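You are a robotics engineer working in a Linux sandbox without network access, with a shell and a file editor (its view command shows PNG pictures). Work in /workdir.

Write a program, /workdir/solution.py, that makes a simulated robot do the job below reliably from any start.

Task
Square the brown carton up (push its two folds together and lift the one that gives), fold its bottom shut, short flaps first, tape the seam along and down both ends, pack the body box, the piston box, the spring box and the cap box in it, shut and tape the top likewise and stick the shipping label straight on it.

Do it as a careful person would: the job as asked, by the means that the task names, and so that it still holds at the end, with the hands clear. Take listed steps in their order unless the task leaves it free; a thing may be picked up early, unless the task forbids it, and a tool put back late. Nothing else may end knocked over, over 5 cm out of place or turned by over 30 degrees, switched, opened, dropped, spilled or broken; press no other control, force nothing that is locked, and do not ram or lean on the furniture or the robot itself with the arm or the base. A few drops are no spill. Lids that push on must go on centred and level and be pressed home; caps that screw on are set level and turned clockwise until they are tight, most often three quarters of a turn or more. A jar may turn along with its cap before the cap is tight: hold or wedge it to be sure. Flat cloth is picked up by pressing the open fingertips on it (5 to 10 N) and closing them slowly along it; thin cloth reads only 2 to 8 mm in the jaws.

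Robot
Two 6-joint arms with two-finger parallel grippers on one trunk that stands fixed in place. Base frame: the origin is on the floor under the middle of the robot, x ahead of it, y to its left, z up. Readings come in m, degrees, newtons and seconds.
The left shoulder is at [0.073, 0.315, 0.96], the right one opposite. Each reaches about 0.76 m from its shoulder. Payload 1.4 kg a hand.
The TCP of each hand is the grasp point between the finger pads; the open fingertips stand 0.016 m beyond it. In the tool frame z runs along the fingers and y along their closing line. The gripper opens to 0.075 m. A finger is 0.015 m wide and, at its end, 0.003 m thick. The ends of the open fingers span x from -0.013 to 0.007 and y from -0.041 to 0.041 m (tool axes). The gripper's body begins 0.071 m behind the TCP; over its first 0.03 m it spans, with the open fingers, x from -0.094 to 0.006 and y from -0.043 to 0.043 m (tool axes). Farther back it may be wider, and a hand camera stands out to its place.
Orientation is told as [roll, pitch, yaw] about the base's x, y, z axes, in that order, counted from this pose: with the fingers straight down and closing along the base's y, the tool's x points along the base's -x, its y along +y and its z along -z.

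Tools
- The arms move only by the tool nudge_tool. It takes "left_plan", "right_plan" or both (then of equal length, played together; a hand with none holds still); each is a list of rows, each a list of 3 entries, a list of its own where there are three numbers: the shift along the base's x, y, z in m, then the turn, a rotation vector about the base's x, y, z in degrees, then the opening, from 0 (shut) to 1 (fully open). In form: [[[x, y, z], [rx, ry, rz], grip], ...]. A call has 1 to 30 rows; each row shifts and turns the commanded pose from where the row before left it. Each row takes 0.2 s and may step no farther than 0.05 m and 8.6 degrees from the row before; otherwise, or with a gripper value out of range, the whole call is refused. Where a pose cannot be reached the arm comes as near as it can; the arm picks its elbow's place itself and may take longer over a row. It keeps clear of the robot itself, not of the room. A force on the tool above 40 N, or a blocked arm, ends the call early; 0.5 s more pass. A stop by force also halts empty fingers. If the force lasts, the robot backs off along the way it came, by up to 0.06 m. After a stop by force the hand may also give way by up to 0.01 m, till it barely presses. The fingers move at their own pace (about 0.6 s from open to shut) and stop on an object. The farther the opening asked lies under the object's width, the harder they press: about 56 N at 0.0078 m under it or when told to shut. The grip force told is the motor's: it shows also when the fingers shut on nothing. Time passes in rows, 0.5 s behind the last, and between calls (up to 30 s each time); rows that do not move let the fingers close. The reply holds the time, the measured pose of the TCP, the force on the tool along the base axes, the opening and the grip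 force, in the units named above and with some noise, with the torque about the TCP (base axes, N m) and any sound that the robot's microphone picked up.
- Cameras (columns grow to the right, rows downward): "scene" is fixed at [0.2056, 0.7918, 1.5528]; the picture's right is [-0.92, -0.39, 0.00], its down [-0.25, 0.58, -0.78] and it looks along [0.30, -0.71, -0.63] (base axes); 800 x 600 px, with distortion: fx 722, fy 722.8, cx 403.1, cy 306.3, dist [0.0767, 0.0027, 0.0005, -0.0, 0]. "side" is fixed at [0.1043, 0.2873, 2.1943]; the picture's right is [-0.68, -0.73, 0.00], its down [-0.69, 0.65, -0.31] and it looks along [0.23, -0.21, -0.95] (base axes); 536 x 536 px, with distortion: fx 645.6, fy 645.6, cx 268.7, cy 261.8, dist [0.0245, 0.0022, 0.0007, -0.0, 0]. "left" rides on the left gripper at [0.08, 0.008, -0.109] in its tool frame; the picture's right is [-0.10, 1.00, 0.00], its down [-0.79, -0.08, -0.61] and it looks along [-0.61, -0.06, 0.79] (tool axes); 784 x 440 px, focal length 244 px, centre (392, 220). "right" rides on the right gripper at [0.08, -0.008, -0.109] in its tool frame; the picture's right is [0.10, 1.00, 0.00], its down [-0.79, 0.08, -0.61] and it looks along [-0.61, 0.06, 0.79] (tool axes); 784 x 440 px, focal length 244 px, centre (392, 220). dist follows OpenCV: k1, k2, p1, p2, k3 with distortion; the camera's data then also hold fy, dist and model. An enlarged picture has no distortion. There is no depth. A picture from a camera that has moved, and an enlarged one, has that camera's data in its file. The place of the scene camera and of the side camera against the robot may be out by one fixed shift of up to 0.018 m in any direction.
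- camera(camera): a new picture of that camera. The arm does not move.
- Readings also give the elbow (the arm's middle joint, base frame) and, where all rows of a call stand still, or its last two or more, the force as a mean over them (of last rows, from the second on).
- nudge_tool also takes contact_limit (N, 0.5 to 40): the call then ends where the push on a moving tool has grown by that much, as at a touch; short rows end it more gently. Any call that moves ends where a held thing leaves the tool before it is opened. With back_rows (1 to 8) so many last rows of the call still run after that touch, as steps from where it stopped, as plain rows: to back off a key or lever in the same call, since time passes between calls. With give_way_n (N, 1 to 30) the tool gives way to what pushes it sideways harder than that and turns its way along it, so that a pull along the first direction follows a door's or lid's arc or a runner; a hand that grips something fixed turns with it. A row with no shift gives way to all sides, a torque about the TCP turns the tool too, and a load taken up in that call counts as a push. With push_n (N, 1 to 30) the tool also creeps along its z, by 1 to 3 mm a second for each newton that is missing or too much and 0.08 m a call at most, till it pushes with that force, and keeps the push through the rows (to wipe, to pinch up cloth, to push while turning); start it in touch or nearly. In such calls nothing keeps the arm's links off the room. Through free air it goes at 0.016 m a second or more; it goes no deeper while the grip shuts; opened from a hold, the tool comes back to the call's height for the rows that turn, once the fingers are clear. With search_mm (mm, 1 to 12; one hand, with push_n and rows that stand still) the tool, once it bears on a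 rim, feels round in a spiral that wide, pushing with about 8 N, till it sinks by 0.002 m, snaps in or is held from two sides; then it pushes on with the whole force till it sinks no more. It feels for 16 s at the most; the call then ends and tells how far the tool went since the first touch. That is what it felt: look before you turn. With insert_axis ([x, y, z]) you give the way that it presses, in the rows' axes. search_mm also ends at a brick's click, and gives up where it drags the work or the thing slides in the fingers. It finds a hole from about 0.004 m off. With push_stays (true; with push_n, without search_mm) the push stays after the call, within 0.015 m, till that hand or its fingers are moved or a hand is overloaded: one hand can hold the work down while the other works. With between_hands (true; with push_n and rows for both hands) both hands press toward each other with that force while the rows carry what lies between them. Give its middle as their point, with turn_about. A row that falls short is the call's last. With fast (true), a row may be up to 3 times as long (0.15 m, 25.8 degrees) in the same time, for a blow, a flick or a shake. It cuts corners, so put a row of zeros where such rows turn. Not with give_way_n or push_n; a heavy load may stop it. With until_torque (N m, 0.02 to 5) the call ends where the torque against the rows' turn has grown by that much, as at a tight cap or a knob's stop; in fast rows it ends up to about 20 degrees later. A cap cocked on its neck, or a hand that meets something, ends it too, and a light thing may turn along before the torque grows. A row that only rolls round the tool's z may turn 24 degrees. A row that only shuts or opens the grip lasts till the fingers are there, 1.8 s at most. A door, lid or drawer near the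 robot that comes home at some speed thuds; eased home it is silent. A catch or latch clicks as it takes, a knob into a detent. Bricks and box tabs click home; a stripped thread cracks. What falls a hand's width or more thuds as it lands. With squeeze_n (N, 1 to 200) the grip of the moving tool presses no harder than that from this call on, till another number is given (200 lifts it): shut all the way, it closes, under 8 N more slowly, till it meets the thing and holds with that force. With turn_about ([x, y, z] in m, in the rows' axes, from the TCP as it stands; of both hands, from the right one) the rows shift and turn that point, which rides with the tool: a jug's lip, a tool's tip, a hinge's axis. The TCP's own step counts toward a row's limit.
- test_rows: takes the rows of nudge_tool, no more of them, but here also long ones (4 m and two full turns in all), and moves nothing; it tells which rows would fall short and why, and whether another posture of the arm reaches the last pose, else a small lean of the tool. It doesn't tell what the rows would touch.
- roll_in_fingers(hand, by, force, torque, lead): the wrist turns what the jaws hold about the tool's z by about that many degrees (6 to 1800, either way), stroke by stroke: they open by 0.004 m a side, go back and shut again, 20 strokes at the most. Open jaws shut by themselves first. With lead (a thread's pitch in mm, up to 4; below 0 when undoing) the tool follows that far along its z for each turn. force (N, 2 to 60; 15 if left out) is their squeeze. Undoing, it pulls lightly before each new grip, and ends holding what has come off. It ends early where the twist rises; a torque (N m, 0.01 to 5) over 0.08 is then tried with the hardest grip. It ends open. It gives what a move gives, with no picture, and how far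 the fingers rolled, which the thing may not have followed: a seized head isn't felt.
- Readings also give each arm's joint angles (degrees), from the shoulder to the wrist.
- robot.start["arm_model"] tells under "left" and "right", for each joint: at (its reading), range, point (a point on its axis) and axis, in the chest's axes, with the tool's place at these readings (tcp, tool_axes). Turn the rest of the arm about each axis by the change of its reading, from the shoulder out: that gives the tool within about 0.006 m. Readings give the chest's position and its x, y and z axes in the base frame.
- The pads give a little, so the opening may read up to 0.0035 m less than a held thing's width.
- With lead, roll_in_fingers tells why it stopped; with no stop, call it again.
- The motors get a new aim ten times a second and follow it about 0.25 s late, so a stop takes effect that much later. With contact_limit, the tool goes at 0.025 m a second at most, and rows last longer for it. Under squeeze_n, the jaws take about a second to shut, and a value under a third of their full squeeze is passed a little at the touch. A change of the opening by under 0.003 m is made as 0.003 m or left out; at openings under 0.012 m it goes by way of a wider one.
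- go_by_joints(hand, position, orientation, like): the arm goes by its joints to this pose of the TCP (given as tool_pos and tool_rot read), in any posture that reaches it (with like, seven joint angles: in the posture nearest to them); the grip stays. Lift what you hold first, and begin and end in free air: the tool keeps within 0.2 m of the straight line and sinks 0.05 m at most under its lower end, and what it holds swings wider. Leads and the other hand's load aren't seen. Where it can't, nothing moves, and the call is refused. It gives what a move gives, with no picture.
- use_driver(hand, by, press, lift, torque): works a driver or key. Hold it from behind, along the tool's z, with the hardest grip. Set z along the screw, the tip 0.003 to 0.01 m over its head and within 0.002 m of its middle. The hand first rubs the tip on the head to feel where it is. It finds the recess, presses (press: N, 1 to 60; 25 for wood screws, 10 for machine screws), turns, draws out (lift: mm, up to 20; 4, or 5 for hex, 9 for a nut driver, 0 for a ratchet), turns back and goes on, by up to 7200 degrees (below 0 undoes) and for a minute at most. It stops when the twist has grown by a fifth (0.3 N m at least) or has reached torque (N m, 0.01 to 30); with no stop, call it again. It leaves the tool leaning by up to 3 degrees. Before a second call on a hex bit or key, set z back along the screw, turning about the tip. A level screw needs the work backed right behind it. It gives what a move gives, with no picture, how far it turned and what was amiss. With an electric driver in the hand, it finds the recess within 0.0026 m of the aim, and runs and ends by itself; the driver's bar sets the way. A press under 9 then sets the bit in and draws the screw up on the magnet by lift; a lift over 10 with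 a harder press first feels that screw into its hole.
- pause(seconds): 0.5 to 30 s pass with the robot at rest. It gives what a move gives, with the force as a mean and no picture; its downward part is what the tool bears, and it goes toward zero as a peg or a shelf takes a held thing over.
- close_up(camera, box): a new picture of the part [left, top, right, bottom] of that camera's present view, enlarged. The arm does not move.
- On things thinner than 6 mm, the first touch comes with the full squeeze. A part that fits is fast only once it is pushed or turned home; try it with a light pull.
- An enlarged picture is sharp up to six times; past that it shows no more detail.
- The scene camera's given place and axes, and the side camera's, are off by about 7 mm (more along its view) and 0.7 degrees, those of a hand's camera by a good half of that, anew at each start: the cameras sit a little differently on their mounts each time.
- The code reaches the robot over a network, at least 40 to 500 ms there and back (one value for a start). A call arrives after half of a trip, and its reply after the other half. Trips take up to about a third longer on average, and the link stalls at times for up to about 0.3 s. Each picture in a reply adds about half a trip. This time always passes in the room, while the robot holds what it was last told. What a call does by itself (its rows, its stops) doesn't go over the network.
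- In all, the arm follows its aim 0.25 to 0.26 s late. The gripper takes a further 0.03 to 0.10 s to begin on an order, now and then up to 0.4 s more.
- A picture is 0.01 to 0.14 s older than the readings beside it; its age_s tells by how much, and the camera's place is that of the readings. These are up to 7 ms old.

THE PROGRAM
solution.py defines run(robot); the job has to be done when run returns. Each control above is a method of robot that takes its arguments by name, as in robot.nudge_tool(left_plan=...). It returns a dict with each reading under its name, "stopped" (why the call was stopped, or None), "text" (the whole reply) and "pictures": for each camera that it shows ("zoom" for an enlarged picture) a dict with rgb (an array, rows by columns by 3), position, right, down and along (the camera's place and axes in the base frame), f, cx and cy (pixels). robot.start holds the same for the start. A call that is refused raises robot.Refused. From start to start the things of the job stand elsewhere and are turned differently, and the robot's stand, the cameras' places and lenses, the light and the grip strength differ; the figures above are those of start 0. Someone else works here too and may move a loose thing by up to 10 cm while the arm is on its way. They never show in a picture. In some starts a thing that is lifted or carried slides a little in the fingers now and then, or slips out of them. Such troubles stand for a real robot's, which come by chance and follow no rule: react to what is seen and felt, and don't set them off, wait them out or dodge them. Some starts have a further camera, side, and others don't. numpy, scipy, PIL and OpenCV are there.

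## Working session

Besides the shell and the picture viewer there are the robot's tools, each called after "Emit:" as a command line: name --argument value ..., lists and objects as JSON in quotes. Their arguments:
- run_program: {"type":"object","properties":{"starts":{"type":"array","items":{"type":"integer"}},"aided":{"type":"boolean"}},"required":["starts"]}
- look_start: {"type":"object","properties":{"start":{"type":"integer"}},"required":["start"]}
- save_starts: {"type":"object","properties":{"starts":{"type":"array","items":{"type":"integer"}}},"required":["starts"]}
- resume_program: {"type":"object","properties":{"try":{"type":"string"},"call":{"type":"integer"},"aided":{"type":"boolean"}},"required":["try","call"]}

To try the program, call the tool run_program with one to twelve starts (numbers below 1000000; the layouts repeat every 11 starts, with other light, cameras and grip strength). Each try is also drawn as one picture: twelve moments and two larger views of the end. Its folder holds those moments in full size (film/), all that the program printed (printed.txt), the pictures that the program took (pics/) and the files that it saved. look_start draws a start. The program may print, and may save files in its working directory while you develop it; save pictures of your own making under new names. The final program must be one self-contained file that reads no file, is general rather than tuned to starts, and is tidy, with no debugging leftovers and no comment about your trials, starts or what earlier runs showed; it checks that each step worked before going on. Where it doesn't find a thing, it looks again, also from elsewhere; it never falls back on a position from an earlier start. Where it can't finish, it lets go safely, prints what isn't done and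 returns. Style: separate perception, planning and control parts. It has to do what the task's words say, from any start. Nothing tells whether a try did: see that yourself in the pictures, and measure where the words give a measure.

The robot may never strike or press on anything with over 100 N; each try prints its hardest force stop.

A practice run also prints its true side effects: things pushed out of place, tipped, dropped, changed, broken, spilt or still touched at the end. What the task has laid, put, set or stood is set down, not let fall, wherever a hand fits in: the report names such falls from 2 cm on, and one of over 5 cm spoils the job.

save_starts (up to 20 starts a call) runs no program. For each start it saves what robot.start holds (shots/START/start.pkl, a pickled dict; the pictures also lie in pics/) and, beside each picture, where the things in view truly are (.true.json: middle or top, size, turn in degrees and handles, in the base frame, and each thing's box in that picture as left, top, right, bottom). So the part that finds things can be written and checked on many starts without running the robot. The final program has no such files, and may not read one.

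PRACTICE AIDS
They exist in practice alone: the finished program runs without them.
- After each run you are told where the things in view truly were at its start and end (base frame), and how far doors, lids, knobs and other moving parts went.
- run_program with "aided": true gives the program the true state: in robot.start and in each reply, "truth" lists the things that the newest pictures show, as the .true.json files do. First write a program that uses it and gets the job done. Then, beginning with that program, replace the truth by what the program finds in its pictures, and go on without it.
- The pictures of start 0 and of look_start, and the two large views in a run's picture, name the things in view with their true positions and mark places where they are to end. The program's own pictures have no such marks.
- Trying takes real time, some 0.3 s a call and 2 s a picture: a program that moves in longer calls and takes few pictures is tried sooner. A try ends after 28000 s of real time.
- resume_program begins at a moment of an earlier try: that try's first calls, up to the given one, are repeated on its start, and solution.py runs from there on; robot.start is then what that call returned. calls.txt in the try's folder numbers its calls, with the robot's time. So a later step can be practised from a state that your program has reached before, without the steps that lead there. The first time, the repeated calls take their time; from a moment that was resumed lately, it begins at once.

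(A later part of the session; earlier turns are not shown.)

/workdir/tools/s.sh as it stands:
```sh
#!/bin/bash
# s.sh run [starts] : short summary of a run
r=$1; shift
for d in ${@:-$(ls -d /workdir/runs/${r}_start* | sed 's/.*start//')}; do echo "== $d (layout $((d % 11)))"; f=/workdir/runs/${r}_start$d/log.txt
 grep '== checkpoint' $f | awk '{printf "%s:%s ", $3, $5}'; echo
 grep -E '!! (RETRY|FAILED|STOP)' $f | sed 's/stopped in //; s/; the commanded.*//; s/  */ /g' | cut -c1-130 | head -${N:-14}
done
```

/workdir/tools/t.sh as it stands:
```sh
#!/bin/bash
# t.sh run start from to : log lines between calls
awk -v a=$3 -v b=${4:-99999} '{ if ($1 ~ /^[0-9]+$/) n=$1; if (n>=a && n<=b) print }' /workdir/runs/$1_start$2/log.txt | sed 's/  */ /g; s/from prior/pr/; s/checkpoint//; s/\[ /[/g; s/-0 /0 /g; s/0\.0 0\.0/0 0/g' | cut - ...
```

Emit:
run_program --starts '[33,41,45,46,47,48,49,50,51,53,54]' --aided true

```text
start 33: the program ran to its end; ended at 1725 s after 979 calls; force stops 0; side effects: none; picture: runs/072_start33/film.png
truly, at the start (base frame, m): brown carton middle [0.534, 0.087, 0.742], turned -106.0 degrees; body box middle [0.487, 0.387, 0.762], turned -88.0 degrees; brown carton inside top [0.494, 0.098, 0.818], turned -106.0 degrees; piston box middle [0.487, 0.299, 0.762], turned -93.0 degrees; spring box middle [0.609, 0.387, 0.762], turned -91.0 degrees; cap box middle [0.609, 0.299, 0.762], turned -87.0 degrees; shipping label middle [0.503, -0.382, 0.815], turned -115.0 degrees; brown carton back bottom flap middle [0.41, -0.034, 0.751], turned to 0.0 degrees (shut 90.0, open 0.0); brown carton back wall middle [0.494, -0.057, 0.751], turned to 178.0 degrees (shut 90.0, open 0.0); brown carton front bottom flap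 middle [0.451, 0.11, 0.742], turned to 0.0 degrees (shut 90.0, open 0.0); brown carton left bottom flap middle [0.463, 0.138, 0.748], turned to 0.0 degrees (shut 90.0, open 0.0); brown carton left wall middle [0.542, 0.116, 0.748], turned to 2.0 degrees (shut 90.0, open 0.0); brown carton back top flap middle [0.577, -0.081, 0.751], turned to 0.0 degrees (shut 90.0, open 0.0); grey goods tray middle [0.548, 0.343, 0.745], turned -90.0 degrees; brown carton front top flap middle [0.617, 0.063, 0.742], turned to 0.0 degrees (shut 90.0, open 0.0); brown carton left top flap middle [0.622, 0.093, 0.748], turned to 0.0 degrees (shut 90.0, open 0.0)
truly, at the end (base frame, m): brown carton middle [0.608, 0.091, 0.79], turned 1.0 degrees; shipping label middle [0.607, 0.049, 0.84], turned -89.0 degrees; label feeder middle [0.526, -0.393, 0.777], turned -115.0 degrees; grey goods tray middle [0.548, 0.343, 0.745], turned -90.0 degrees; red tape gun middle [0.606, -0.22, 0.769], turned -1.0 degrees
truly, parts that move: brown carton back bottom flap turns from 90 (shut) to 0 (open) degrees: 0 at the start, -5.5 to 90.3 on the way, 89.9 at the end; brown carton back wall turns from 90 (shut) to 0 (open) degrees: 178 at the start, 48.9 to 178 on the way, 90.3 at the end; brown carton front bottom flap turns from 90 (shut) to 0 (open) degrees: 0 at the start, -3.5 to 90.3 on the way, 89.9 at the end; brown carton left bottom flap turns from 90 (shut) to 0 (open) degrees: 0 at the start, 0 to 141.3 on the way, 89.7 at the end; brown carton left wall turns from 90 (shut) to 0 (open) degrees: 2 at the start, 2 to 131.1 on the way, 89.7 at the end; brown carton back top flap turns from 90 (shut) to 0 (open) degrees: 0 at the start, -1.3 to 90.3 on the way, 89.7 at the end; brown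 carton front top flap turns from 90 (shut) to 0 (open) degrees: 0 at the start, 0 to 90.3 on the way, 90.1 at the end; brown carton left top flap turns from 90 (shut) to 0 (open) degrees: 0 at the start, -5.4 to 133.1 on the way, 89.8 at the end
Trying again: an arm was stopped

start 41: the program ran to its end; ended at 1540 s after 965 calls; force stops 0; side effects: carton back top is still touched; carton front top is still touched; tape gun is still touched; picture: runs/072_start41/film.png
truly, at the start (base frame, m): brown carton middle [0.455, 0.102, 0.742], turned -72.0 degrees; body box middle [0.437, 0.387, 0.762], turned -88.0 degrees; brown carton inside top [0.415, 0.089, 0.818], turned -72.0 degrees; piston box middle [0.437, 0.299, 0.762], turned -93.0 degrees; spring box middle [0.559, 0.387, 0.762], turned -91.0 degrees; cap box middle [0.559, 0.299, 0.762], turned -87.0 degrees; shipping label middle [0.434, -0.424, 0.815], turned -98.0 degrees; brown carton front bottom flap middle [0.373, 0.076, 0.742], turned to 0.0 degrees (shut 90.0, open 0.0); brown carton back bottom flap middle [0.418, -0.067, 0.751], turned to 0.0 degrees (shut 90.0, open 0.0); brown carton left bottom flap middle [0.368, 0.105, 0.748], turned to 0.0 degrees (shut 90.0, open 0.0); brown carton back wall middle [0.5, -0.041, 0.751], turned to 178.0 degrees (shut 90.0, open 0.0); brown carton left wall middle [0.446, 0.13, 0.748], turned to 2.0 degrees (shut 90.0, open 0.0); grey goods tray middle [0.498, 0.343, 0.745], turned -90.0 degrees; brown carton left top flap middle [0.525, 0.155, 0.748], turned to 0.0 degrees (shut 90.0, open 0.0); brown carton front top flap middle [0.538, 0.128, 0.742], turned to 0.0 degrees (shut 90.0, open 0.0); brown carton back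 top flap middle [0.583, -0.015, 0.751], turned to 0.0 degrees (shut 90.0, open 0.0)
truly, at the end (base frame, m): brown carton middle [0.528, -0.048, 0.79], turned 156.0 degrees; shipping label middle [0.434, -0.424, 0.815], turned -98.0 degrees; brown carton right top flap middle [0.496, 0.05, 0.834], turned to 90.0 degrees (shut 90.0, open 0.0); brown carton right wall middle [0.462, 0.066, 0.79], turned to 89.9 degrees (shut 90.0, open 0.0); red tape gun middle [0.656, -0.015, 0.999], turned -12.0 degrees; brown carton front top flap middle [0.543, -0.013, 0.838], turned to 90.3 degrees (shut 90.0, open 0.0); brown carton back top flap middle [0.575, 0.057, 0.838], turned to 90.3 degrees (shut 90.0, open 0.0); brown carton right bottom flap middle [0.496, 0.05, 0.745], turned to 89.7 degrees (shut 90.0, open 0.0); brown carton back wall middle [0.59, 0.092, 0.79], turned to 90.1 degrees (shut 90.0, open 0.0); brown carton front bottom flap middle [0.543, -0.013, 0.742], turned to 90.0 degrees (shut 90.0, open 0.0); brown carton back bottom flap middle [0.575, 0.057, 0.742], turned to 90.0 degrees (shut 90.0, open 0.0); brown carton left top flap middle [0.622, -0.006, 0.834], turned to 90.0 degrees (shut 90.0, open 0.0); brown carton left bottom flap middle [0.622, -0.006, 0.745], turned to 89.7 degrees (shut 90.0, open 0.0); brown carton left wall middle [0.657, -0.021, 0.79], turned to 89.9 degrees (shut 90.0, open 0.0); grey goods tray middle [0.498, 0.343, 0.745], turned -90.0 degrees; leaflet middle [0.884, 0.114, 0.873], turned -97.0 degrees
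truly, parts that move: brown carton front bottom flap turns from 90 (shut) to 0 (open) degrees: 0 at the start, -2.3 to 90.3 on the way, 90 at the end; brown carton back bottom flap turns from 90 (shut) to 0 (open) degrees: 0 at the start, -7.7 to 90.3 on the way, 90 at the end; brown carton left bottom flap turns from 90 (shut) to 0 (open) degrees: 0 at the start, 0 to 141.6 on the way, 89.7 at the end; brown carton back wall turns from 90 (shut) to 0 (open) degrees: 178 at the start, 45 to 178 on the way, 90.1 at the end; brown carton left wall turns from 90 (shut) to 0 (open) degrees: 2 at the start, 2 to 135 on the way, 89.9 at the end; brown carton left top flap turns from 90 (shut) to 0 (open) degrees: 0 at the start, -5.2 to 132.6 on the way, 90 at the end; brown carton front top flap turns from 90 (shut) to 0 (open) degrees: 0 at the start, -0.9 to 90.3 on the way, 90.3 at the end; brown carton back top flap turns from 90 (shut) to 0 (open) degrees: 0 at the start, -1.5 to 90.3 on the way, 90.3 at the end
Trying again: the roller has left its way
Trying again: the roller has left its way
Trying again: the roller has left its way

start 45: the program ran to its end; ended at 1765 s after 1017 calls; force stops 0; side effects: none; picture: runs/072_start45/film.png
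truly, at the start (base frame, m): brown carton middle [0.421, 0.009, 0.742], turned -69.0 degrees; body box middle [0.393, 0.293, 0.762], turned -88.0 degrees; brown carton inside top [0.382, -0.007, 0.818], turned -69.0 degrees; piston box middle [0.393, 0.205, 0.762], turned -93.0 degrees; spring box middle [0.515, 0.292, 0.762], turned -91.0 degrees; cap box middle [0.515, 0.204, 0.762], turned -87.0 degrees; shipping label middle [0.381, -0.491, 0.815], turned -101.0 degrees; brown carton front bottom flap middle [0.341, -0.023, 0.742], turned to 0.0 degrees (shut 90.0, open 0.0); brown carton left bottom flap middle [0.333, 0.006, 0.748], turned to 0.0 degrees (shut 90.0, open 0.0); brown carton back bottom flap middle [0.396, -0.163, 0.751], turned to 0.0 degrees (shut 90.0, open 0.0); brown carton left wall middle [0.41, 0.037, 0.748], turned to 2.0 degrees (shut 90.0, open 0.0); brown carton back wall middle [0.476, -0.131, 0.751], turned to 178.0 degrees (shut 90.0, open 0.0); brown carton left top flap middle [0.487, 0.067, 0.748], turned to 0.0 degrees (shut 90.0, open 0.0); brown carton front top flap middle [0.501, 0.04, 0.742], turned to 0.0 degrees (shut 90.0, open 0.0); brown carton back top flap middle [0.556, -0.099, 0.751], turned to 0.0 degrees (shut 90.0, open 0.0); red tape gun middle [0.481, -0.298, 0.769], turned -2.0 degrees
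truly, at the end (base frame, m): brown carton middle [0.55, -0.086, 0.79], turned -172.0 degrees; shipping label middle [0.542, -0.046, 0.84], turned -83.0 degrees; label feeder middle [0.406, -0.496, 0.777], turned -101.0 degrees; grey goods tray middle [0.452, 0.249, 0.745], turned -90.0 degrees; red tape gun middle [0.478, -0.302, 0.769], turned -3.0 degrees; brown carton right top flap middle [0.471, -0.02, 0.834], turned to 89.7 degrees (shut 90.0, open 0.0); brown carton right wall middle [0.433, -0.025, 0.79], turned to 89.8 degrees (shut 90.0, open 0.0); brown carton back wall middle [0.529, 0.066, 0.79], turned to 90.2 degrees (shut 90.0, open 0.0); brown carton front top flap middle [0.545, -0.049, 0.838], turned to 90.0 degrees (shut 90.0, open 0.0); brown carton back top flap middle [0.534, 0.028, 0.838], turned to 89.8 degrees (shut 90.0, open 0.0); orange t-shirt middle [0.652, 0.491, 0.78], its own corners (two of the hem, then the upper outer ends) [[0.696, 0.432, 0.745], [0.648, 0.468, 0.745], [0.658, 0.59, 0.745], [0.735, 0.453, 0.745]], the middle of its top edge [0.645, 0.516, 0.801], 17% lying open
truly, parts that move: brown carton front bottom flap turns from 90 (shut) to 0 (open) degrees: 0 at the start, -2.4 to 90.3 on the way, 89.9 at the end; brown carton left bottom flap turns from 90 (shut) to 0 (open) degrees: 0 at the start, 0 to 140.8 on the way, 89.7 at the end; brown carton back bottom flap turns from 90 (shut) to 0 (open) degrees: 0 at the start, -7.6 to 90.3 on the way, 89.9 at the end; brown carton left wall turns from 90 (shut) to 0 (open) degrees: 2 at the start, 2 to 135 on the way, 89.8 at the end; brown carton back wall turns from 90 (shut) to 0 (open) degrees: 178 at the start, 45 to 178 on the way, 90.2 at the end; brown carton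 left top flap turns from 90 (shut) to 0 (open) degrees: 0 at the start, -5 to 133.1 on the way, 89.7 at the end; brown carton front top flap turns from 90 (shut) to 0 (open) degrees: 0 at the start, -1.7 to 90.3 on the way, 90 at the end; brown carton back top flap turns from 90 (shut) to 0 (open) degrees: 0 at the start, 0 to 90.3 on the way, 89.8 at the end
Trying again: an arm was stopped

start 46: the program ran to its end; ended at 1404 s after 969 calls; force stops 0; side effects: none; picture: runs/072_start46/film.png
truly, at the start (base frame, m): brown carton middle [0.398, 0.115, 0.742], turned -84.0 degrees; body box middle [0.33, 0.384, 0.762], turned -89.0 degrees; brown carton inside top [0.356, 0.111, 0.818], turned -84.0 degrees; piston box middle [0.328, 0.296, 0.762], turned -94.0 degrees; spring box middle [0.452, 0.381, 0.762], turned -92.0 degrees; cap box middle [0.45, 0.293, 0.762], turned -88.0 degrees; shipping label middle [0.331, -0.387, 0.815], turned -80.0 degrees; label feeder middle [0.357, -0.383, 0.777], turned -80.0 degrees; grey goods tray middle [0.39, 0.339, 0.745], turned -91.0 degrees; brown carton left bottom flap middle [0.313, 0.137, 0.748], turned to 0.0 degrees (shut 90.0, open 0.0); red tape gun middle [0.423, -0.217, 0.769], turned 1.0 degrees; brown carton left wall middle [0.395, 0.145, 0.748], turned to 2.0 degrees (shut 90.0, open 0.0); brown carton front bottom flap middle [0.312, 0.106, 0.742], turned to 0.0 degrees (shut 90.0, open 0.0); brown carton left top flap middle [0.477, 0.154, 0.748], turned to 0.0 degrees (shut 90.0, open 0.0); brown carton front top flap middle [0.484, 0.124, 0.742], turned to 0.0 degrees (shut 90.0, open 0.0); blue t-shirt middle [0.602, -0.469, 0.78], its own corners (two of the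 hem, then the upper outer ends) [[0.646, -0.528, 0.745], [0.598, -0.492, 0.745], [0.609, -0.37, 0.745], [0.685, -0.508, 0.745]], the middle of its top edge [0.595, -0.444, 0.801], 17% lying open
truly, at the end (base frame, m): brown carton middle [0.482, -0.076, 0.79], turned -165.0 degrees; shipping label middle [0.472, -0.03, 0.84], turned -74.0 degrees; label feeder middle [0.357, -0.383, 0.777], turned -80.0 degrees; grey goods tray middle [0.39, 0.339, 0.745], turned -91.0 degrees; red tape gun middle [0.421, -0.217, 0.769], turned 1.0 degrees; brown carton back wall middle [0.441, 0.073, 0.79], turned to 90.3 degrees (shut 90.0, open 0.0); brown carton back top flap middle [0.451, 0.036, 0.838], turned to 89.7 degrees (shut 90.0, open 0.0); brown carton right top flap middle [0.395, -0.019, 0.834], turned to 89.7 degrees (shut 90.0, open 0.0); blue t-shirt middle [0.602, -0.469, 0.78], its own corners (two of the hem, then the upper outer ends) [[0.646, -0.528, 0.745], [0.598, -0.492, 0.745], [0.609, -0.37, 0.745], [0.685, -0.508, 0.745]], the middle of its top edge [0.595, -0.444, 0.801], 17% lying open; brown carton front top flap middle [0.472, -0.039, 0.838], turned to 90.0 degrees (shut 90.0, open 0.0); brown carton right wall middle [0.359, -0.029, 0.79], turned to 89.7 degrees (shut 90.0, open 0.0); shirt basket middle [0.6, -0.465, 0.765], turned -90.0 degrees
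truly, parts that move: brown carton left bottom flap turns from 90 (shut) to 0 (open) degrees: 0 at the start, 0 to 139.9 on the way, 89.7 at the end; brown carton left wall turns from 90 (shut) to 0 (open) degrees: 2 at the start, 2 to 123.9 on the way, 89.7 at the end; brown carton front bottom flap turns from 90 (shut) to 0 (open) degrees: 0 at the start, -2.4 to 90.3 on the way, 89.9 at the end; brown carton left top flap turns from 90 (shut) to 0 (open) degrees: 0 at the start, -5.5 to 132.4 on the way, 89.7 at the end; brown carton front top flap turns from 90 (shut) to 0 (open) degrees: 0 at the start, -0.6 to 90.3 on the way, 90 at the end; brown carton right bottom flap turns from 90 (shut) to 0 (open) degrees: -0 at the start, -0 to 141.6 on the way, 89.7 at the end; brown carton back wall turns from 90 (shut) to 0 (open) degrees: 178 at the start, 45 to 178 on the way, 90.3 at the end; brown carton back top flap turns from 90 (shut) to 0 (open) degrees: 0 at the start, -1.5 to 90.3 on the way, 89.7 at the end

start 47: the program ran to its end; ended at 1602 s after 950 calls; force stops 0; side effects: none; picture: runs/072_start47/film.png
truly, at the start (base frame, m): brown carton middle [0.42, 0.167, 0.742], turned -78.0 degrees; body box middle [0.387, 0.437, 0.762], turned -88.0 degrees; brown carton inside top [0.379, 0.158, 0.818], turned -78.0 degrees; piston box middle [0.387, 0.349, 0.762], turned -93.0 degrees; spring box middle [0.509, 0.437, 0.762], turned -91.0 degrees; cap box middle [0.509, 0.349, 0.762], turned -87.0 degrees; shipping label middle [0.422, -0.337, 0.815], turned -97.0 degrees; brown carton back bottom flap middle [0.367, 0.002, 0.751], turned to 0.0 degrees (shut 90.0, open 0.0); grey goods tray middle [0.448, 0.393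, 0.745], turned -90.0 degrees; brown carton front bottom flap middle [0.336, 0.149, 0.742], turned to 0.0 degrees (shut 90.0, open 0.0); brown carton left bottom flap middle [0.333, 0.179, 0.748], turned to 0.0 degrees (shut 90.0, open 0.0); brown carton back wall middle [0.451, 0.02, 0.751], turned to 178.0 degrees (shut 90.0, open 0.0); brown carton left wall middle [0.414, 0.196, 0.748], turned to 2.0 degrees (shut 90.0, open 0.0); brown carton left top flap middle [0.494, 0.213, 0.748], turned to 0.0 degrees (shut 90.0, open 0.0); red tape gun middle [0.461, -0.164, 0.769], turned -3.0 degrees; brown carton back top flap middle [0.536, 0.038, 0.751], turned to 0.0 degrees (shut 90.0, open 0.0)
truly, at the end (base frame, m): brown carton middle [0.521, -0.05, 0.79], turned -179.0 degrees; shipping label middle [0.52, 0.06, 0.84], turned -89.0 degrees; label feeder middle [0.448, -0.34, 0.777], turned -97.0 degrees; grey goods tray middle [0.448, 0.393, 0.745], turned -90.0 degrees; red tape gun middle [0.459, -0.168, 0.769], turned -3.0 degrees; brown carton back wall middle [0.517, 0.104, 0.79], turned to 90.3 degrees (shut 90.0, open 0.0); brown carton right top flap middle [0.45, 0.026, 0.834], turned to 89.7 degrees (shut 90.0, open 0.0); brown carton back top flap middle [0.518, 0.066, 0.838], turned to 90.0 degrees (shut 90.0, open 0.0); brown carton right wall middle [0.412, 0.025, 0.79], turned to 89.7 degrees (shut 90.0, open 0.0); blue t-shirt middle [0.652, -0.419, 0.78], its own corners (two of the hem, then the upper outer ends) [[0.696, -0.478, 0.745], [0.648, -0.442, 0.745], [0.659, -0.32, 0.745], [0.735, -0.458, 0.745]], the middle of its top edge [0.645, -0.394, 0.801], 17% lying open
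truly, parts that move: brown carton back bottom flap turns from 90 (shut) to 0 (open) degrees: 0 at the start, -8.1 to 90.3 on the way, 89.9 at the end; brown carton front bottom flap turns from 90 (shut) to 0 (open) degrees: 0 at the start, -2.4 to 90.3 on the way, 89.9 at the end; brown carton left bottom flap turns from 90 (shut) to 0 (open) degrees: 0 at the start, 0 to 143.3 on the way, 89.7 at the end; brown carton back wall turns from 90 (shut) to 0 (open) degrees: 178 at the start, 45 to 178 on the way, 90.3 at the end; brown carton left wall turns from 90 (shut) to 0 (open) degrees: 2 at the start, 2 to 135 on the way, 89.7 at the end; brown carton left top flap turns from 90 (shut) to 0 (open) degrees: 0 at the start, -5.2 to 131.9 on the way, 89.7 at the end; brown carton back top flap turns from 90 (shut) to 0 (open) degrees: 0 at the start, -2.9 to 90.3 on the way, 90 at the end; brown carton front top flap turns from 90 (shut) to 0 (open) degrees: 0 at the start, -0.9 to 90.3 on the way, 90 at the end

start 48: the program ran to its end; ended at 979 s after 483 calls; force stops 0; side effects: carton back bottom is still touched; carton front bottom is still touched; picture: runs/072_start48/film.png
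truly, at the start (base frame, m): brown carton middle [0.458, 0.032, 0.742], turned 19.0 degrees; body box middle [0.388, 0.326, 0.762], turned -83.0 degrees; brown carton inside top [0.471, -0.009, 0.819], turned 19.0 degrees; piston box middle [0.396, 0.238, 0.762], turned -88.0 degrees; spring box middle [0.51, 0.336, 0.762], turned -86.0 degrees; cap box middle [0.517, 0.249, 0.762], turned -82.0 degrees; shipping label middle [0.423, -0.428, 0.815], turned -103.0 degrees; label feeder middle [0.449, -0.433, 0.777], turned -103.0 degrees; red tape gun middle [0.472, -0.261, 0.769], turned 6.0 degrees; grey goods tray middle [0.453, 0.287, 0.745], turned -85.0 degrees; blue t-shirt middle [0.652, -0.519, 0.78], its own corners (two of the hem, then the upper outer ends) [[0.696, -0.578, 0.745], [0.648, -0.542, 0.745], [0.659, -0.42, 0.745], [0.735, -0.558, 0.745]], the middle of its top edge [0.645, -0.494, 0.801], 17% lying open; shirt basket middle [0.65, -0.515, 0.765], turned -90.0 degrees
truly, at the end (base frame, m): brown carton middle [0.436, -0.068, 0.864], turned -25.0 degrees; body box middle [0.388, 0.326, 0.762], turned -83.0 degrees; brown carton inside top [0.469, 0.001, 0.906], turned -25.0 degrees; piston box middle [0.396, 0.238, 0.762], turned -88.0 degrees; spring box middle [0.51, 0.336, 0.762], turned -86.0 degrees; cap box middle [0.517, 0.249, 0.762], turned -82.0 degrees; shipping label middle [0.423, -0.428, 0.815], turned -103.0 degrees; brown carton left bottom flap middle [0.408, 0.028, 0.908], turned to 90.0 degrees (shut 90.0, open 0.0); brown carton left wall middle [0.374, 0.046, 0.864], turned to 88.1 degrees (shut 90.0, open 0.0); brown carton front bottom flap middle [0.452, -0.034, 0.912], turned to 90.3 degrees (shut 90.0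, open 0.0); brown carton back bottom flap middle [0.489, 0.034, 0.912], turned to 90.2 degrees (shut 90.0, open 0.0); brown carton back wall middle [0.505, 0.069, 0.864], turned to 91.8 degrees (shut 90.0, open 0.0); brown carton left top flap middle [0.374, 0.046, 0.781], turned to 0.0 degrees (shut 90.0, open 0.0); brown carton right bottom flap middle [0.533, -0.028, 0.908], turned to 90.1 degrees (shut 90.0, open 0.0); brown carton back top flap middle [0.505, 0.067, 0.778], turned to 2.8 degrees (shut 90.0, open 0.0); brown carton front top flap middle [0.436, -0.069, 0.778], turned to -1.2 degrees (shut 90.0, open 0.0)
truly, parts that move: brown carton left top flap turns from 90 (shut) to 0 (open) degrees: 0 at the start, 0 to 0 on the way, 0 at the end; brown carton front top flap turns from 90 (shut) to 0 (open) degrees: 0 at the start, -4.5 to 1.7 on the way, -1.2 at the end; brown carton back top flap turns from 90 (shut) to 0 (open) degrees: -0.4 at the start, -1.5 to 7.2 on the way, 2.8 at the end; brown carton left bottom flap turns from 90 (shut) to 0 (open) degrees: 0 at the start, -0.1 to 141.9 on the way, 90 at the end; brown carton right top flap turns from 90 (shut) to 0 (open) degrees: -0 at the start, -0 to -0 on the way, -0 at the end; brown carton back wall turns from 90 (shut) to 0 (open) degrees: 178 at the start, 45 to 178 on the way, 91.8 at the end; brown carton left wall turns from 90 (shut) to 0 (open) degrees: 2 at the start, 2 to 135 on the way, 88.1 at the end; brown carton front bottom flap turns from 90 (shut) to 0 (open) degrees: 0.3 at the start, -2.4 to 90.3 on the way, 90.3 at the end
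Trying again: an arm was stopped on its way
Trying again: the gun is not to be seen
Trying again: the gun is not to be seen

start 49: the program ran to its end; ended at 1682 s after 1020 calls; force stops 0; side effects: none; picture: runs/072_start49/film.png
truly, at the start (base frame, m): brown carton middle [0.545, 0.173, 0.742], turned -88.0 degrees; body box middle [0.437, 0.437, 0.762], turned -88.0 degrees; brown carton inside top [0.503, 0.172, 0.818], turned -88.0 degrees; piston box middle [0.437, 0.349, 0.762], turned -93.0 degrees; spring box middle [0.559, 0.437, 0.762], turned -91.0 degrees; cap box middle [0.559, 0.349, 0.762], turned -87.0 degrees; shipping label middle [0.433, -0.351, 0.815], turned -106.0 degrees; brown carton back bottom flap middle [0.464, 0.021, 0.751], turned to 0.0 degrees (shut 90.0, open 0.0); brown carton right bottom flap middle [0.468, -0.009, 0.744], turned to -0.0 degrees (shut 90.0, open 0.0); brown carton front bottom flap middle [0.459, 0.171, 0.742], turned to 0.0 degrees (shut 90.0, open 0.0); brown carton back wall middle [0.55, 0.023, 0.751], turned to 178.0 degrees (shut 90.0, open 0.0); brown carton left bottom flap middle [0.462, 0.201, 0.748], turned to 0.0 degrees (shut 90.0, open 0.0); red tape gun middle [0.538, -0.175, 0.769], turned -2.0 degrees; brown carton left wall middle [0.544, 0.203, 0.748], turned to 2.0 degrees (shut 90.0, open 0.0); grey goods tray middle [0.498, 0.393, 0.745], turned -90.0 degrees; brown carton back top flap middle [0.636, 0.026, 0.751], turned to 0.0 degrees (shut 90.0, open 0.0)
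truly, at the end (base frame, m): brown carton middle [0.578, -0.046, 0.79], turned -173.0 degrees; shipping label middle [0.569, 0.063, 0.84], turned -84.0 degrees; label feeder middle [0.458, -0.358, 0.777], turned -106.0 degrees; grey goods tray middle [0.498, 0.393, 0.745], turned -90.0 degrees; red tape gun middle [0.544, -0.178, 0.769], turned -1.0 degrees; brown carton back wall middle [0.56, 0.107, 0.79], turned to 90.3 degrees (shut 90.0, open 0.0); brown carton back top flap middle [0.564, 0.069, 0.838], turned to 89.9 degrees (shut 90.0, open 0.0); brown carton right top flap middle [0.5, 0.023, 0.834], turned to 89.7 degrees (shut 90.0, open 0.0); brown carton right wall middle [0.463, 0.018, 0.79], turned to 89.7 degrees (shut 90.0, open 0.0)
truly, parts that move: brown carton back bottom flap turns from 90 (shut) to 0 (open) degrees: 0 at the start, -8.3 to 90.3 on the way, 89.9 at the end; brown carton right bottom flap turns from 90 (shut) to 0 (open) degrees: -0 at the start, -0 to 140.7 on the way, 89.7 at the end; brown carton front bottom flap turns from 90 (shut) to 0 (open) degrees: 0 at the start, -2.2 to 90.3 on the way, 89.9 at the end; brown carton back wall turns from 90 (shut) to 0 (open) degrees: 178 at the start, 45 to 178 on the way, 90.3 at the end; brown carton left bottom flap turns from 90 (shut) to 0 (open) degrees: 0 at the start, 0 to 145.6 on the way, 89.7 at the end; brown carton left wall turns from 90 (shut) to 0 (open) degrees: 2 at the start, 2 to 135 on the way, 89.7 at the end; brown carton back top flap turns from 90 (shut) to 0 (open) degrees: 0 at the start, -2.6 to 90.3 on the way, 89.9 at the end; brown carton left top flap turns from 90 (shut) to 0 (open) degrees: 0 at the start, -5.2 to 133 on the way, 89.7 at the end
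Trying again: an arm was stopped
Trying again: an arm was stopped

start 50: the program ran to its end; ended at 1588 s after 899 calls; force stops 0; side effects: none; picture: runs/072_start50/film.png
truly, at the start (base frame, m): brown carton middle [0.403, 0.165, 0.742], turned -90.0 degrees; body box middle [0.337, 0.437, 0.762], turned -88.0 degrees; brown carton inside top [0.361, 0.165, 0.818], turned -90.0 degrees; piston box middle [0.337, 0.349, 0.762], turned -93.0 degrees; spring box middle [0.459, 0.437, 0.762], turned -91.0 degrees; cap box middle [0.459, 0.349, 0.762], turned -87.0 degrees; shipping label middle [0.377, -0.33, 0.815], turned -90.0 degrees; brown carton back bottom flap middle [0.317, 0.015, 0.751], turned to 0.0 degrees (shut 90.0, open 0.0); brown carton back wall middle [0.403, 0.015, 0.751], turned to 178.0 degrees (shut 90.0, open 0.0); grey goods tray middle [0.398, 0.393, 0.745], turned -90.0 degrees; brown carton front bottom flap middle [0.317, 0.165, 0.742], turned to 0.0 degrees (shut 90.0, open 0.0); brown carton left bottom flap middle [0.321, 0.195, 0.748], turned to 0.0 degrees (shut 90.0, open 0.0); brown carton back top flap middle [0.49, 0.015, 0.751], turned to 0.0 degrees (shut 90.0, open 0.0); brown carton left wall middle [0.403, 0.195, 0.748], turned to 2.0 degrees (shut 90.0, open 0.0); red tape gun middle [0.443, -0.185, 0.769], turned 0.0 degrees; brown carton front top flap middle [0.49, 0.165, 0.742], turned to 0.0 degrees (shut 90.0, open 0.0)
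truly, at the end (base frame, m): brown carton middle [0.465, -0.055, 0.79], turned 173.0 degrees; shipping label middle [0.482, 0.051, 0.84], turned -98.0 degrees; label feeder middle [0.403, -0.33, 0.777], turned -90.0 degrees; grey goods tray middle [0.398, 0.393, 0.745], turned -90.0 degrees; red tape gun middle [0.441, -0.187, 0.769], turned 0.0 degrees; brown carton right top flap middle [0.406, 0.03, 0.834], turned to 89.7 degrees (shut 90.0, open 0.0); brown carton back top flap middle [0.479, 0.06, 0.838], turned to 90.0 degrees (shut 90.0, open 0.0); brown carton back wall middle [0.484, 0.098, 0.79], turned to 90.5 degrees (shut 90.0, open 0.0); blue t-shirt middle [0.602, -0.419, 0.78], its own corners (two of the hem, then the upper outer ends) [[0.646, -0.478, 0.745], [0.598, -0.442, 0.745], [0.609, -0.32, 0.745], [0.685, -0.458, 0.745]], the middle of its top edge [0.595, -0.394, 0.801], 17% lying open; brown carton right wall middle [0.369, 0.035, 0.79], turned to 89.5 degrees (shut 90.0, open 0.0); shirt basket middle [0.6, -0.415, 0.765], turned -90.0 degrees; brown carton front top flap middle [0.47, -0.017, 0.838], turned to 90.1 degrees (shut 90.0, open 0.0)
truly, parts that move: brown carton back bottom flap turns from 90 (shut) to 0 (open) degrees: 0 at the start, -7.9 to 90.3 on the way, 90 at the end; brown carton back wall turns from 90 (shut) to 0 (open) degrees: 178 at the start, 45 to 178 on the way, 90.5 at the end; brown carton front bottom flap turns from 90 (shut) to 0 (open) degrees: 0 at the start, -2.4 to 90.3 on the way, 90 at the end; brown carton left bottom flap turns from 90 (shut) to 0 (open) degrees: 0 at the start, 0 to 141.1 on the way, 89.7 at the end; brown carton back top flap turns from 90 (shut) to 0 (open) degrees: 0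 at the start, -1.4 to 90.3 on the way, 90 at the end; brown carton left wall turns from 90 (shut) to 0 (open) degrees: 2 at the start, 2 to 135 on the way, 89.5 at the end; brown carton front top flap turns from 90 (shut) to 0 (open) degrees: 0 at the start, -1.5 to 90.3 on the way, 90.1 at the end; brown carton left top flap turns from 90 (shut) to 0 (open) degrees: 0 at the start, -5 to 131.3 on the way, 89.7 at the end

start 51: the program ran to its end; ended at 1720 s after 931 calls; force stops 0; side effects: none; picture: runs/072_start51/film.png
truly, at the start (base frame, m): brown carton middle [0.422, 0.056, 0.742], turned -72.0 degrees; body box middle [0.387, 0.341, 0.762], turned -89.0 degrees; brown carton inside top [0.382, 0.043, 0.818], turned -72.0 degrees; piston box middle [0.386, 0.253, 0.762], turned -94.0 degrees; spring box middle [0.509, 0.339, 0.762], turned -92.0 degrees; cap box middle [0.507, 0.251, 0.762], turned -88.0 degrees; shipping label middle [0.429, -0.471, 0.815], turned -83.0 degrees; brown carton front bottom flap middle [0.34, 0.029, 0.742], turned to 0.0 degrees (shut 90.0, open 0.0); brown carton left bottom flap middle [0.335, 0.059, 0.748], turned to 0.0 degrees (shut 90.0, open 0.0); brown carton back bottom flap middle [0.387, -0.113, 0.751], turned to 0.0 degrees (shut 90.0, open 0.0); grey goods tray middle [0.447, 0.296, 0.745], turned -91.0 degrees; brown carton left wall middle [0.413, 0.085, 0.748], turned to 2.0 degrees (shut 90.0, open 0.0); brown carton back wall middle [0.469, -0.086, 0.751], turned to 178.0 degrees (shut 90.0, open 0.0); brown carton left top flap middle [0.491, 0.111, 0.748], turned to 0.0 degrees (shut 90.0, open 0.0); brown carton front top flap middle [0.504, 0.084, 0.742], turned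 to 0.0 degrees (shut 90.0, open 0.0); brown carton back top flap middle [0.551, -0.059, 0.751], turned to 0.0 degrees (shut 90.0, open 0.0)
truly, at the end (base frame, m): brown carton middle [0.502, 0.104, 0.79], turned 14.0 degrees; cap box middle [0.56, 0.07, 0.764], turned -72.0 degrees; shipping label middle [0.528, -0.006, 0.84], turned -77.0 degrees; label feeder middle [0.454, -0.468, 0.777], turned -83.0 degrees; red tape gun middle [0.451, -0.294, 0.769], turned -1.0 degrees; grey goods tray middle [0.447, 0.296, 0.745], turned -91.0 degrees; brown carton front top flap middle [0.511, 0.067, 0.838], turned to 90.1 degrees (shut 90.0, open 0.0); brown carton left top flap middle [0.454, 0.013, 0.834], turned to 89.8 degrees (shut 90.0, open 0.0); brown carton left wall middle [0.417, 0.003, 0.79], turned to 89.6 degrees (shut 90.0, open 0.0)
truly, parts that move: brown carton front bottom flap turns from 90 (shut) to 0 (open) degrees: 0 at the start, -2.4 to 90.3 on the way, 89.9 at the end; brown carton left bottom flap turns from 90 (shut) to 0 (open) degrees: 0 at the start, 0 to 145.7 on the way, 89.7 at the end; brown carton back bottom flap turns from 90 (shut) to 0 (open) degrees: 0 at the start, -8.5 to 90.3 on the way, 89.9 at the end; brown carton left wall turns from 90 (shut) to 0 (open) degrees: 2 at the start, 2 to 133.5 on the way, 89.6 at the end; brown carton back wall turns from 90 (shut) to 0 (open) degrees: 178 at the start, 46.5 to 178 on the way, 90.4 at the end; brown carton left top flap turns from 90 (shut) to 0 (open) degrees: 0 at the start, -5.2 to 133.1 on the way, 89.8 at the end; brown carton front top flap turns from 90 (shut) to 0 (open) degrees: 0 at the start, -1.1 to 90.3 on the way, 90.1 at the end; brown carton back top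 flap turns from 90 (shut) to 0 (open) degrees: 0 at the start, -2 to 90.3 on the way, 89.9 at the end

start 53: the program ran to its end; ended at 1642 s after 981 calls; force stops 0; side effects: none; picture: runs/072_start53/film.png
truly, at the start (base frame, m): brown carton middle [0.478, 0.003, 0.742], turned -99.0 degrees; body box middle [0.437, 0.287, 0.762], turned -88.0 degrees; brown carton inside top [0.436, 0.01, 0.818], turned -99.0 degrees; piston box middle [0.437, 0.199, 0.762], turned -93.0 degrees; spring box middle [0.559, 0.287, 0.762], turned -91.0 degrees; cap box middle [0.559, 0.199, 0.762], turned -87.0 degrees; shipping label middle [0.425, -0.48, 0.815], turned -107.0 degrees; brown carton back bottom flap middle [0.37, -0.132, 0.751], turned to 0.0 degrees (shut 90.0, open 0.0); brown carton back wall middle [0.455, -0.145, 0.751], turned to 178.0 degrees (shut 90.0, open 0.0); brown carton front bottom flap middle [0.392, 0.016, 0.742], turned to 0.0 degrees (shut 90.0, open 0.0); brown carton left bottom flap middle [0.401, 0.045, 0.748], turned to 0.0 degrees (shut 90.0, open 0.0); brown carton left wall middle [0.482, 0.033, 0.748], turned to 2.0 degrees (shut 90.0, open 0.0); brown carton back top flap middle [0.54, -0.158, 0.751], turned to 0.0 degrees (shut 90.0, open 0.0); brown carton front top flap middle [0.563, -0.01, 0.742], turned to 0.0 degrees (shut 90.0, open 0.0); brown carton left top flap middle [0.564, 0.02, 0.748], turned to 0.0 degrees (shut 90.0, open 0.0); red tape gun middle [0.572, -0.309, 0.769], turned -2.0 degrees
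truly, at the end (base frame, m): brown carton middle [0.585, -0.106, 0.79], turned 179.0 degrees; shipping label middle [0.582, -0.002, 0.84], turned -91.0 degrees; label feeder middle [0.45, -0.487, 0.777], turned -107.0 degrees; grey goods tray middle [0.498, 0.243, 0.745], turned -90.0 degrees; red tape gun middle [0.567, -0.316, 0.769], turned -3.0 degrees; brown carton right top flap middle [0.517, -0.028, 0.834], turned to 89.7 degrees (shut 90.0, open 0.0)
truly, parts that move: brown carton back bottom flap turns from 90 (shut) to 0 (open) degrees: 0 at the start, -4.6 to 90.3 on the way, 90 at the end; brown carton back wall turns from 90 (shut) to 0 (open) degrees: 178 at the start, 45 to 178 on the way, 90.3 at the end; brown carton front bottom flap turns from 90 (shut) to 0 (open) degrees: 0 at the start, -2.4 to 90.3 on the way, 90 at the end; brown carton left bottom flap turns from 90 (shut) to 0 (open) degrees: 0 at the start, 0 to 141.6 on the way, 89.7 at the end; brown carton left wall turns from 90 (shut) to 0 (open) degrees: 2 at the start, 2 to 135 on the way, 89.7 at the end; brown carton back top flap turns from 90 (shut) to 0 (open) degrees: 0 at the start, -1.4 to 90.3 on the way, 90 at the end; brown carton front top flap turns from 90 (shut) to 0 (open) degrees: 0 at the start, -2.5 to 90.3 on the way, 90 at the end; brown carton left top flap turns from 90 (shut) to 0 (open) degrees: 0 at the start, -5 to 133.2 on the way, 89.7 at the end
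Trying again: the body box has been moved

start 54: the program ran to its end; ended at 1735 s after 1167 calls; force stops 0; side effects: none; picture: runs/072_start54/film.png
truly, at the start (base frame, m): brown carton middle [0.505, 0.207, 0.742], turned -66.0 degrees; body box middle [0.44, 0.49, 0.762], turned -88.0 degrees; brown carton inside top [0.466, 0.19, 0.818], turned -66.0 degrees; piston box middle [0.439, 0.402, 0.762], turned -93.0 degrees; spring box middle [0.562, 0.489, 0.762], turned -91.0 degrees; cap box middle [0.561, 0.401, 0.762], turned -87.0 degrees; shipping label middle [0.437, -0.316, 0.815], turned -106.0 degrees; brown carton back bottom flap middle [0.486, 0.035, 0.751], turned to 0.0 degrees (shut 90.0, open 0.0); brown carton front bottom flap middle [0.426, 0.172, 0.742], turned to 0.0 degrees (shut 90.0, open 0.0); brown carton right bottom flap middle [0.501, 0.009, 0.744], turned to -0.0 degrees (shut 90.0, open 0.0); brown carton left bottom flap middle [0.417, 0.201, 0.748], turned to 0.0 degrees (shut 90.0, open 0.0); brown carton back wall middle [0.565, 0.069, 0.751], turned to 178.0 degrees (shut 90.0, open 0.0); brown carton left wall middle [0.493, 0.234, 0.748], turned to 2.0 degrees (shut 90.0, open 0.0); red tape gun middle [0.576, -0.1, 0.769], turned 0.0 degrees; grey goods tray middle [0.5, 0.445, 0.745], turned -90.0 degrees; label feeder middle [0.462, -0.323, 0.777], turned -106.0 degrees
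truly, at the end (base frame, m): brown carton middle [0.583, 0.022, 0.79], turned -169.0 degrees; shipping label middle [0.561, 0.127, 0.84], turned -80.0 degrees; label feeder middle [0.462, -0.323, 0.777], turned -106.0 degrees; grey goods tray middle [0.501, 0.445, 0.745], turned -90.0 degrees; brown carton right top flap middle [0.501, 0.084, 0.834], turned to 89.7 degrees (shut 90.0, open 0.0); brown carton back top flap middle [0.561, 0.135, 0.838], turned to 90.0 degrees (shut 90.0, open 0.0); brown carton back wall middle [0.554, 0.172, 0.79], turned to 90.3 degrees (shut 90.0, open 0.0); brown carton right wall middle [0.463, 0.077, 0.79], turned to 89.7 degrees (shut 90.0, open 0.0)
truly, parts that move: brown carton back bottom flap turns from 90 (shut) to 0 (open) degrees: 0 at the start, -3.7 to 90.3 on the way, 90 at the end; brown carton front bottom flap turns from 90 (shut) to 0 (open) degrees: 0 at the start, -2.1 to 90.3 on the way, 90 at the end; brown carton right bottom flap turns from 90 (shut) to 0 (open) degrees: -0 at the start, -0.1 to 141 on the way, 89.7 at the end; brown carton left bottom flap turns from 90 (shut) to 0 (open) degrees: 0 at the start, 0 to 144.7 on the way, 89.7 at the end; brown carton back wall turns from 90 (shut) to 0 (open) degrees: 178 at the start, 45 to 178 on the way, 90.3 at the end; brown carton left wall turns from 90 (shut) to 0 (open) degrees: 2 at the start, 2 to 135 on the way, 89.7 at the end; brown carton left top flap turns from 90 (shut) to 0 (open) degrees: 0 at the start, -5.1 to 133.1 on the way, 89.7 at the end; brown carton front top flap turns from 90 (shut) to 0 (open) degrees: 0 at the start, -0.7 to 90.3 on the way, 90 at the end
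Trying again: the piston box has been moved
Trying again: the roller has left its way
Trying again: an arm was stopped
```

```bash
cd /workdir; mkdir -p old/v72; cp src/*.py old/v72/; N=10 tools/s.sh 072 | grep -v "^survey" ; for f in runs/072_start*/log.txt; do grep -B1 -E "!! STOP" $f | grep -v '^--' | sed 's/  */ /g; s/; the commanded.*//; s/stopped in //; s/the arm was //' | awk -v f=${f:14:2} '/STOP/{print f, prev, "##", $4,$5,$6,$8,$9,$10,$11} {prev=$0}' ; done | cut -c1-190
```

```text
== 33 (layout 0)
 !! STOP 437 row 4 (left hand): the held thing left the tool
!! RETRY 437 pack an arm was stopped
== 41 (layout 8)
 !! STOP 805 row 6 (right hand): the arm was blocked
!! RETRY 813 seal the roller has left its way
 !! STOP 853 row 6 (right hand): the arm was blocked
!! RETRY 858 seal the roller has left its way
 !! STOP 899 row 6 (right hand): the arm was blocked
!! RETRY 912 seal the roller has left its way
 !! STOP 952 row 6 (right hand): the arm was blocked
!! FAILED 965 the roller has left its way
== 45 (layout 1)
!! RETRY 61 survey True
 !! STOP 476 row 5 (left hand): the held thing left the tool
!! RETRY 476 pack an arm was stopped
== 46 (layout 2)
== 47 (layout 3)
== 48 (layout 4)
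 !! STOP 303 row 20 (right hand): the held thing left the tool
!! RETRY 303 seal an arm was stopped on its way
!! RETRY 337 seal the gun is not to be seen
!! RETRY 409 seal the gun is not to be seen
!! FAILED 483 the gun is not to be seen
== 49 (layout 5)
 !! STOP 554 row 8 (left hand): the held thing left the tool
!! RETRY 554 pack an arm was stopped
 !! STOP 658 row 4 (left hand): the held thing left the tool
!! RETRY 658 pack an arm was stopped
== 50 (layout 6)
== 51 (layout 7)
== 53 (layout 9)
!! RETRY 407 pack the body box has been moved
== 54 (layout 10)
!! RETRY 486 pack the piston box has been moved
!! RETRY 847 seal the roller has left its way
 !! STOP 948 row 3 (left hand): the arm was blocked (hand on something outside)
 !! STOP 949 row 16 (left hand): the arm was blocked (hand on something outside)
!! RETRY 949 seal an arm was stopped
 !! STOP 1016 row 3 (left hand): the arm was blocked (hand on something outside)
33 437 move t819 L 476 413 830 e -1 -1 -3/-0 0 0 F -2 -2 0 w32 ## row 4 (left the held thing left
41 805 move t1239 R 683 -35 950 e 2 -11 -36/-2 4 -2 F 0 0 -3 w22 lag86* ## row 6 (right blocked   
41 853 move t1331 R 678 -35 951 e -3 -7 -35/-2 6 -2 F 1 -0 -4 w22 lag85* ## row 6 (right blocked   
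41 899 move t1416 R 668 -35 951 e -3 -7 -34/-2 6 -2 F 1 -0 -4 w22 lag84* ## row 6 (right blocked   
41 952 move t1514 R 655 -33 952 e -3 -6 -33/-2 5 -1 F -0 0 -3 w22 lag84* ## row 6 (right blocked   
45 476 move t908 L 373 305 823 e -12 8 -10/2 3 0 F 0 -0 -0 w7 ## row 5 (left the held thing left
48 303 tape_far t647 R 581 -185 1059 e -45 -121 -29/-7 18 -14 F -0 -1 0 w0 lag111 ## row 20 (right the held thing left
49 554 move t939 L 496 431 833 e 67 15 0/1 -0 -48 F 0 -1 -1 w5 lag67 ## row 8 (left the held thing left
49 658 move t1068 L 474 390 796 e -2 1 10/0 1 -0 F -1 0 2 w18 ## row 4 (left the held thing left
54 948 move t1344 L 606 100 853 e 2 -2 7/-1 -2 -1 F 0 0 1 w0 g4:10+1,96 | R 357 123 909 e -7 -4 -27/-4 5 0 F 0 0 -2 w22 lag77 ## row 3 (left blocked (hand on something
54 949 move t1349 L 606 98 854 e 2 -4 8/-1 -1 -1 F -0 -1 -0 w0 g4:10+1,96 | R 357 120 908 e -6 -7 -29/-4 4 -0 F 1 0 -3 w22 lag80* ## row 16 (left blocked (hand on something
54 1016 move t1478 L 598 100 853 e 2 -3 8/-1 -3 -2 F 0 0 0 w0 g4:10+1,96 | R 379 105 936 e -5 -5 -24/-3 4 -0 F -1 0 -3 w22 lag68 ## row 3 (left blocked (hand on something
```

```bash
cd /workdir; export CUT=170; tools/t.sh 072 41 800 813 | grep -v "heard"; echo; tools/t.sh 072 54 836 847 | grep -v "heard";  echo; tools/t.sh 072 54 938 948 | grep -v "heard"; for s in 33 41 45 46 47 49 50 51 53 54; do echo -n "$s: "; grep -o "lag[0-9]*\*\?" runs/072_start$s/log.txt | sed 's/lag//' | awk '$1+0>52' | tr '\n' ' '; echo; done
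```

```text
801 move t1221 R 447 -242 770 e 0 0 -1/0 0 0 F -2 0 1 w54
802 move t1222 R 447 -242 770 e 0 0 -1/0 0 0 F 2 0 3 w22
803 move t1225 R 448 -242 851 e 0 0 -5/0 0 0 F 0 1 -4 w22
 plan tape [14. 11.51 54. -0.01 78.42 -55. -66.74] 0.17
804 tape_far t1236 R 692 -29 1014 e -1 1 -2/0 0 0 F -2 -1 -4 w22 lag46
805 move t1239 R 683 -35 950 e 2 -11 -36/-2 4 -2 F 0 0 -3 w22 lag86*
 !! STOP 805 stopped in row 6 (right hand): the arm was blocked; the commanded pose is now the measured one ['stopped in row 6 (right hand): the arm was blocked; the comm
806 move t1242 L 496 60 851 e -2 2 -10/2 2 0 F 0 1 12 w28 g4:9+2,94 | R 680 -31 955 e -1 -6 -31/-1 3 -1 F 0 -1 -4 w22 lag81*
807 move t1244 R 677 -25 980 e -4 0 -6/-1 1 0 F 0 1 -3 w22 lag56*
808 move t1246 R 678 -24 980 e -3 0 -6/-1 1 0 F 0 0 -3 w22 lag56*
809 move t1248 R 678 -24 981 e -3 1 -5/0 1 0 F 3 0 -4 w22 lag55*
810 move t1250 R 674 -26 975 e 3 -6 -11/-1 0 -1 F 4 0 -3 w22 lag61*
 roller [-122.926 6.64 -66.205] shift [0. -3.984 0. ]
811 move t1253 L 496 60 851 e -2 2 -10/1 2 0 F -1 2 14 w28 g4:8+0,94 | R 675 -21 1009 e 3 -5 -17/-1 0 -1 F 4 0 -4 w22 lag66*
 roller [-123.193 2.445 -31.476] shift [0. -5.451 0. ]
812 move t1254 L 496 60 851 e -2 2 -10/2 2 0 F -1 2 13 w28 g4:9+0,94 | R 676 -20 1025 e -2 -3 -1/0 0 0 F 2 -1 -5 w22 lag51*
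 roller [-123.839 -1.85 -16.282] shift [-6.193 -4.341 0. ]
813 move t1258 R 647 -4 1051 e -13 6 -5/1 3 1 F 1 0 -3 w22 lag57*
 roller [-75.106 -4.111 9.276] shift [-6.193 -1.874 0. ]
!! RETRY 813 seal the roller has left its way

837 move t1154 R 463 -136 772 e 0 0 1/0 0 0 F 0 1 1 w54
838 move t1156 R 463 -136 772 e 0 0 1/0 0 0 F -2 0 3 w22
839 move t1158 R 464 -136 852 e 0 -1 -4/0 0 0 F 0 -1 -4 w22
 plan tape [14. 2.24 54. 0.06 72.81 -50. -52.1 ] 0.135
840 tape_far t1168 R 700 -16 1015 e -4 3 -0/0 0 0 F -1 0 -5 w22 lag45
841 move t1170 R 691 -16 974 e -1 -2 -12/0 1 0 F 2 0 -5 w22 lag62*
842 move t1171 R 691 -15 979 e -1 -1 -7/0 1 0 F 1 1 -3 w22 lag57*
843 move t1173 R 690 -13 983 e -2 0 -2/0 0 0 F 1 0 -4 w22 lag53*
844 move t1174 R 691 -13 986 e -1 1 0/0 0 0 F 0 -1 -4 w22 lag50*
845 move t1176 R 684 -11 988 e 3 -2 2/0 -1 0 F 0 1 -4 w22 lag47*
 roller [-123.649 -0.151 -52.37 ] shift [0. 0.09 0. ]
846 move t1179 L 505 78 854 e -3 5 -6/2 2 1 F -3 4 16 w28 g4:8+0,94 | R 684 -11 1024 e 3 -2 -2/0 -1 0 F 1 1 -4 w22 lag51*
 roller [-122.859 0.782 -16.596] shift [0. -0.379 0. ]
847 move t1180 L 505 78 854 e -3 5 -6/2 2 1 F -3 2 15 w28 g4:9+0,94 | R 681 -7 1044 e -5 4 18/1 0 1 F 2 0 -3 w22
 roller [-114.864 -5.04 2.919] shift [-5.859 2.645 0. ]
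!! RETRY 847 seal the roller has left its way

938 move t1322 R 520 68 1028 e 2 0 1/0 1 0 F 2 0 -1 w22
 roller [-5.696 -0.928 7.899] shift [-5.13 -1.324 -1.631]
939 move t1326 R 441 101 1009 e 2 2 2/0 1 -1 F 2 1 -1 w22
 roller [46.019 -1.573 7.951] shift [-5.13 -0.38 -1.631]
940 move t1329 R 378 129 986 e 3 3 1/0 1 0 F 1 -1 0 w22
 roller [88.2 -2.645 7.377] shift [-5.13 1.207 -1.631]
941 move t1331 R 378 126 987 e 3 2 3/0 0 0 F 1 2 -4 w22 lag47*
 roller [86.379 -1.807 10.312] shift [-5.13 2.291 -1.631]
942 move t1334 R 342 142 963 e 0 6 9/1 0 0 F 0 0 -4 w22
 roller [123.949 -6.193 -12.646] shift [-5.13 6.007 1.312]
943 move t1335 R 342 137 955 e 0 0 1/0 0 0 F 1 0 -3 w22
944 move t1336 R 347 132 955 e -2 3 1/0 0 0 F -1 0 -4 w22 lag49*
 roller [114.157 1.955 -19.26 ] shift [-5.13 4.834 1.312]
945 move t1338 L 604 102 846 e -3 0 -7/0 2 0 F 0 -1 11 w0 g4:10+0,96 | R 347 132 943 e -1 0 7/1 -1 0 F -1 1 -3 w22
 roller [113.512 2.919 -29.918] shift [-2.843 3.083 1.312]
946 move t1340 R 347 133 924 e -2 0 3/0 -1 0 F -1 -1 -5 w22 lag47*
 roller [114.228 2.642 -49.709] shift [-2.843 1.498 1.312]
947 move t1343 R 364 127 937 e -4 1 -2/0 0 0 F -1 0 -4 w22 lag53*
 tilt 50 [115.654 2.381 -55.248]
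948 move t1344 L 606 100 853 e 2 -2 7/-1 -2 -1 F 0 0 1 w0 g4:10+1,96 | R 357 123 909 e -7 -4 -27/-4 5 0 F 0 0 -2 w22 lag77
 !! STOP 948 stopped in row 3 (left hand): the arm was blocked (hand on something outside); the commanded pose is now the m ['stopped in row 3 (left hand): the arm was bl
33: 57 53 53* 54* 54 60* 56* 53* 55* 56* 
41: 55 53* 86* 81* 56* 56* 55* 61* 66* 57* 62* 85* 78* 58* 57* 57* 68* 53* 61* 84* 78* 59* 58* 56* 63* 64* 62* 55* 55* 55* 60 84* 75* 59* 60* 59* 58* 61* 59* 55* 56* 55* 
45: 61 54* 
46: 
47: 59* 57* 
49: 53* 67 65* 54 53* 
50: 54 54 55* 55* 
51: 53 58 53* 61 58 54 54* 
53: 53* 74 
54: 60 62* 57* 53* 63* 55* 55* 55* 53* 77 80* 72* 67* 55* 56* 55* 68 62 74* 
```

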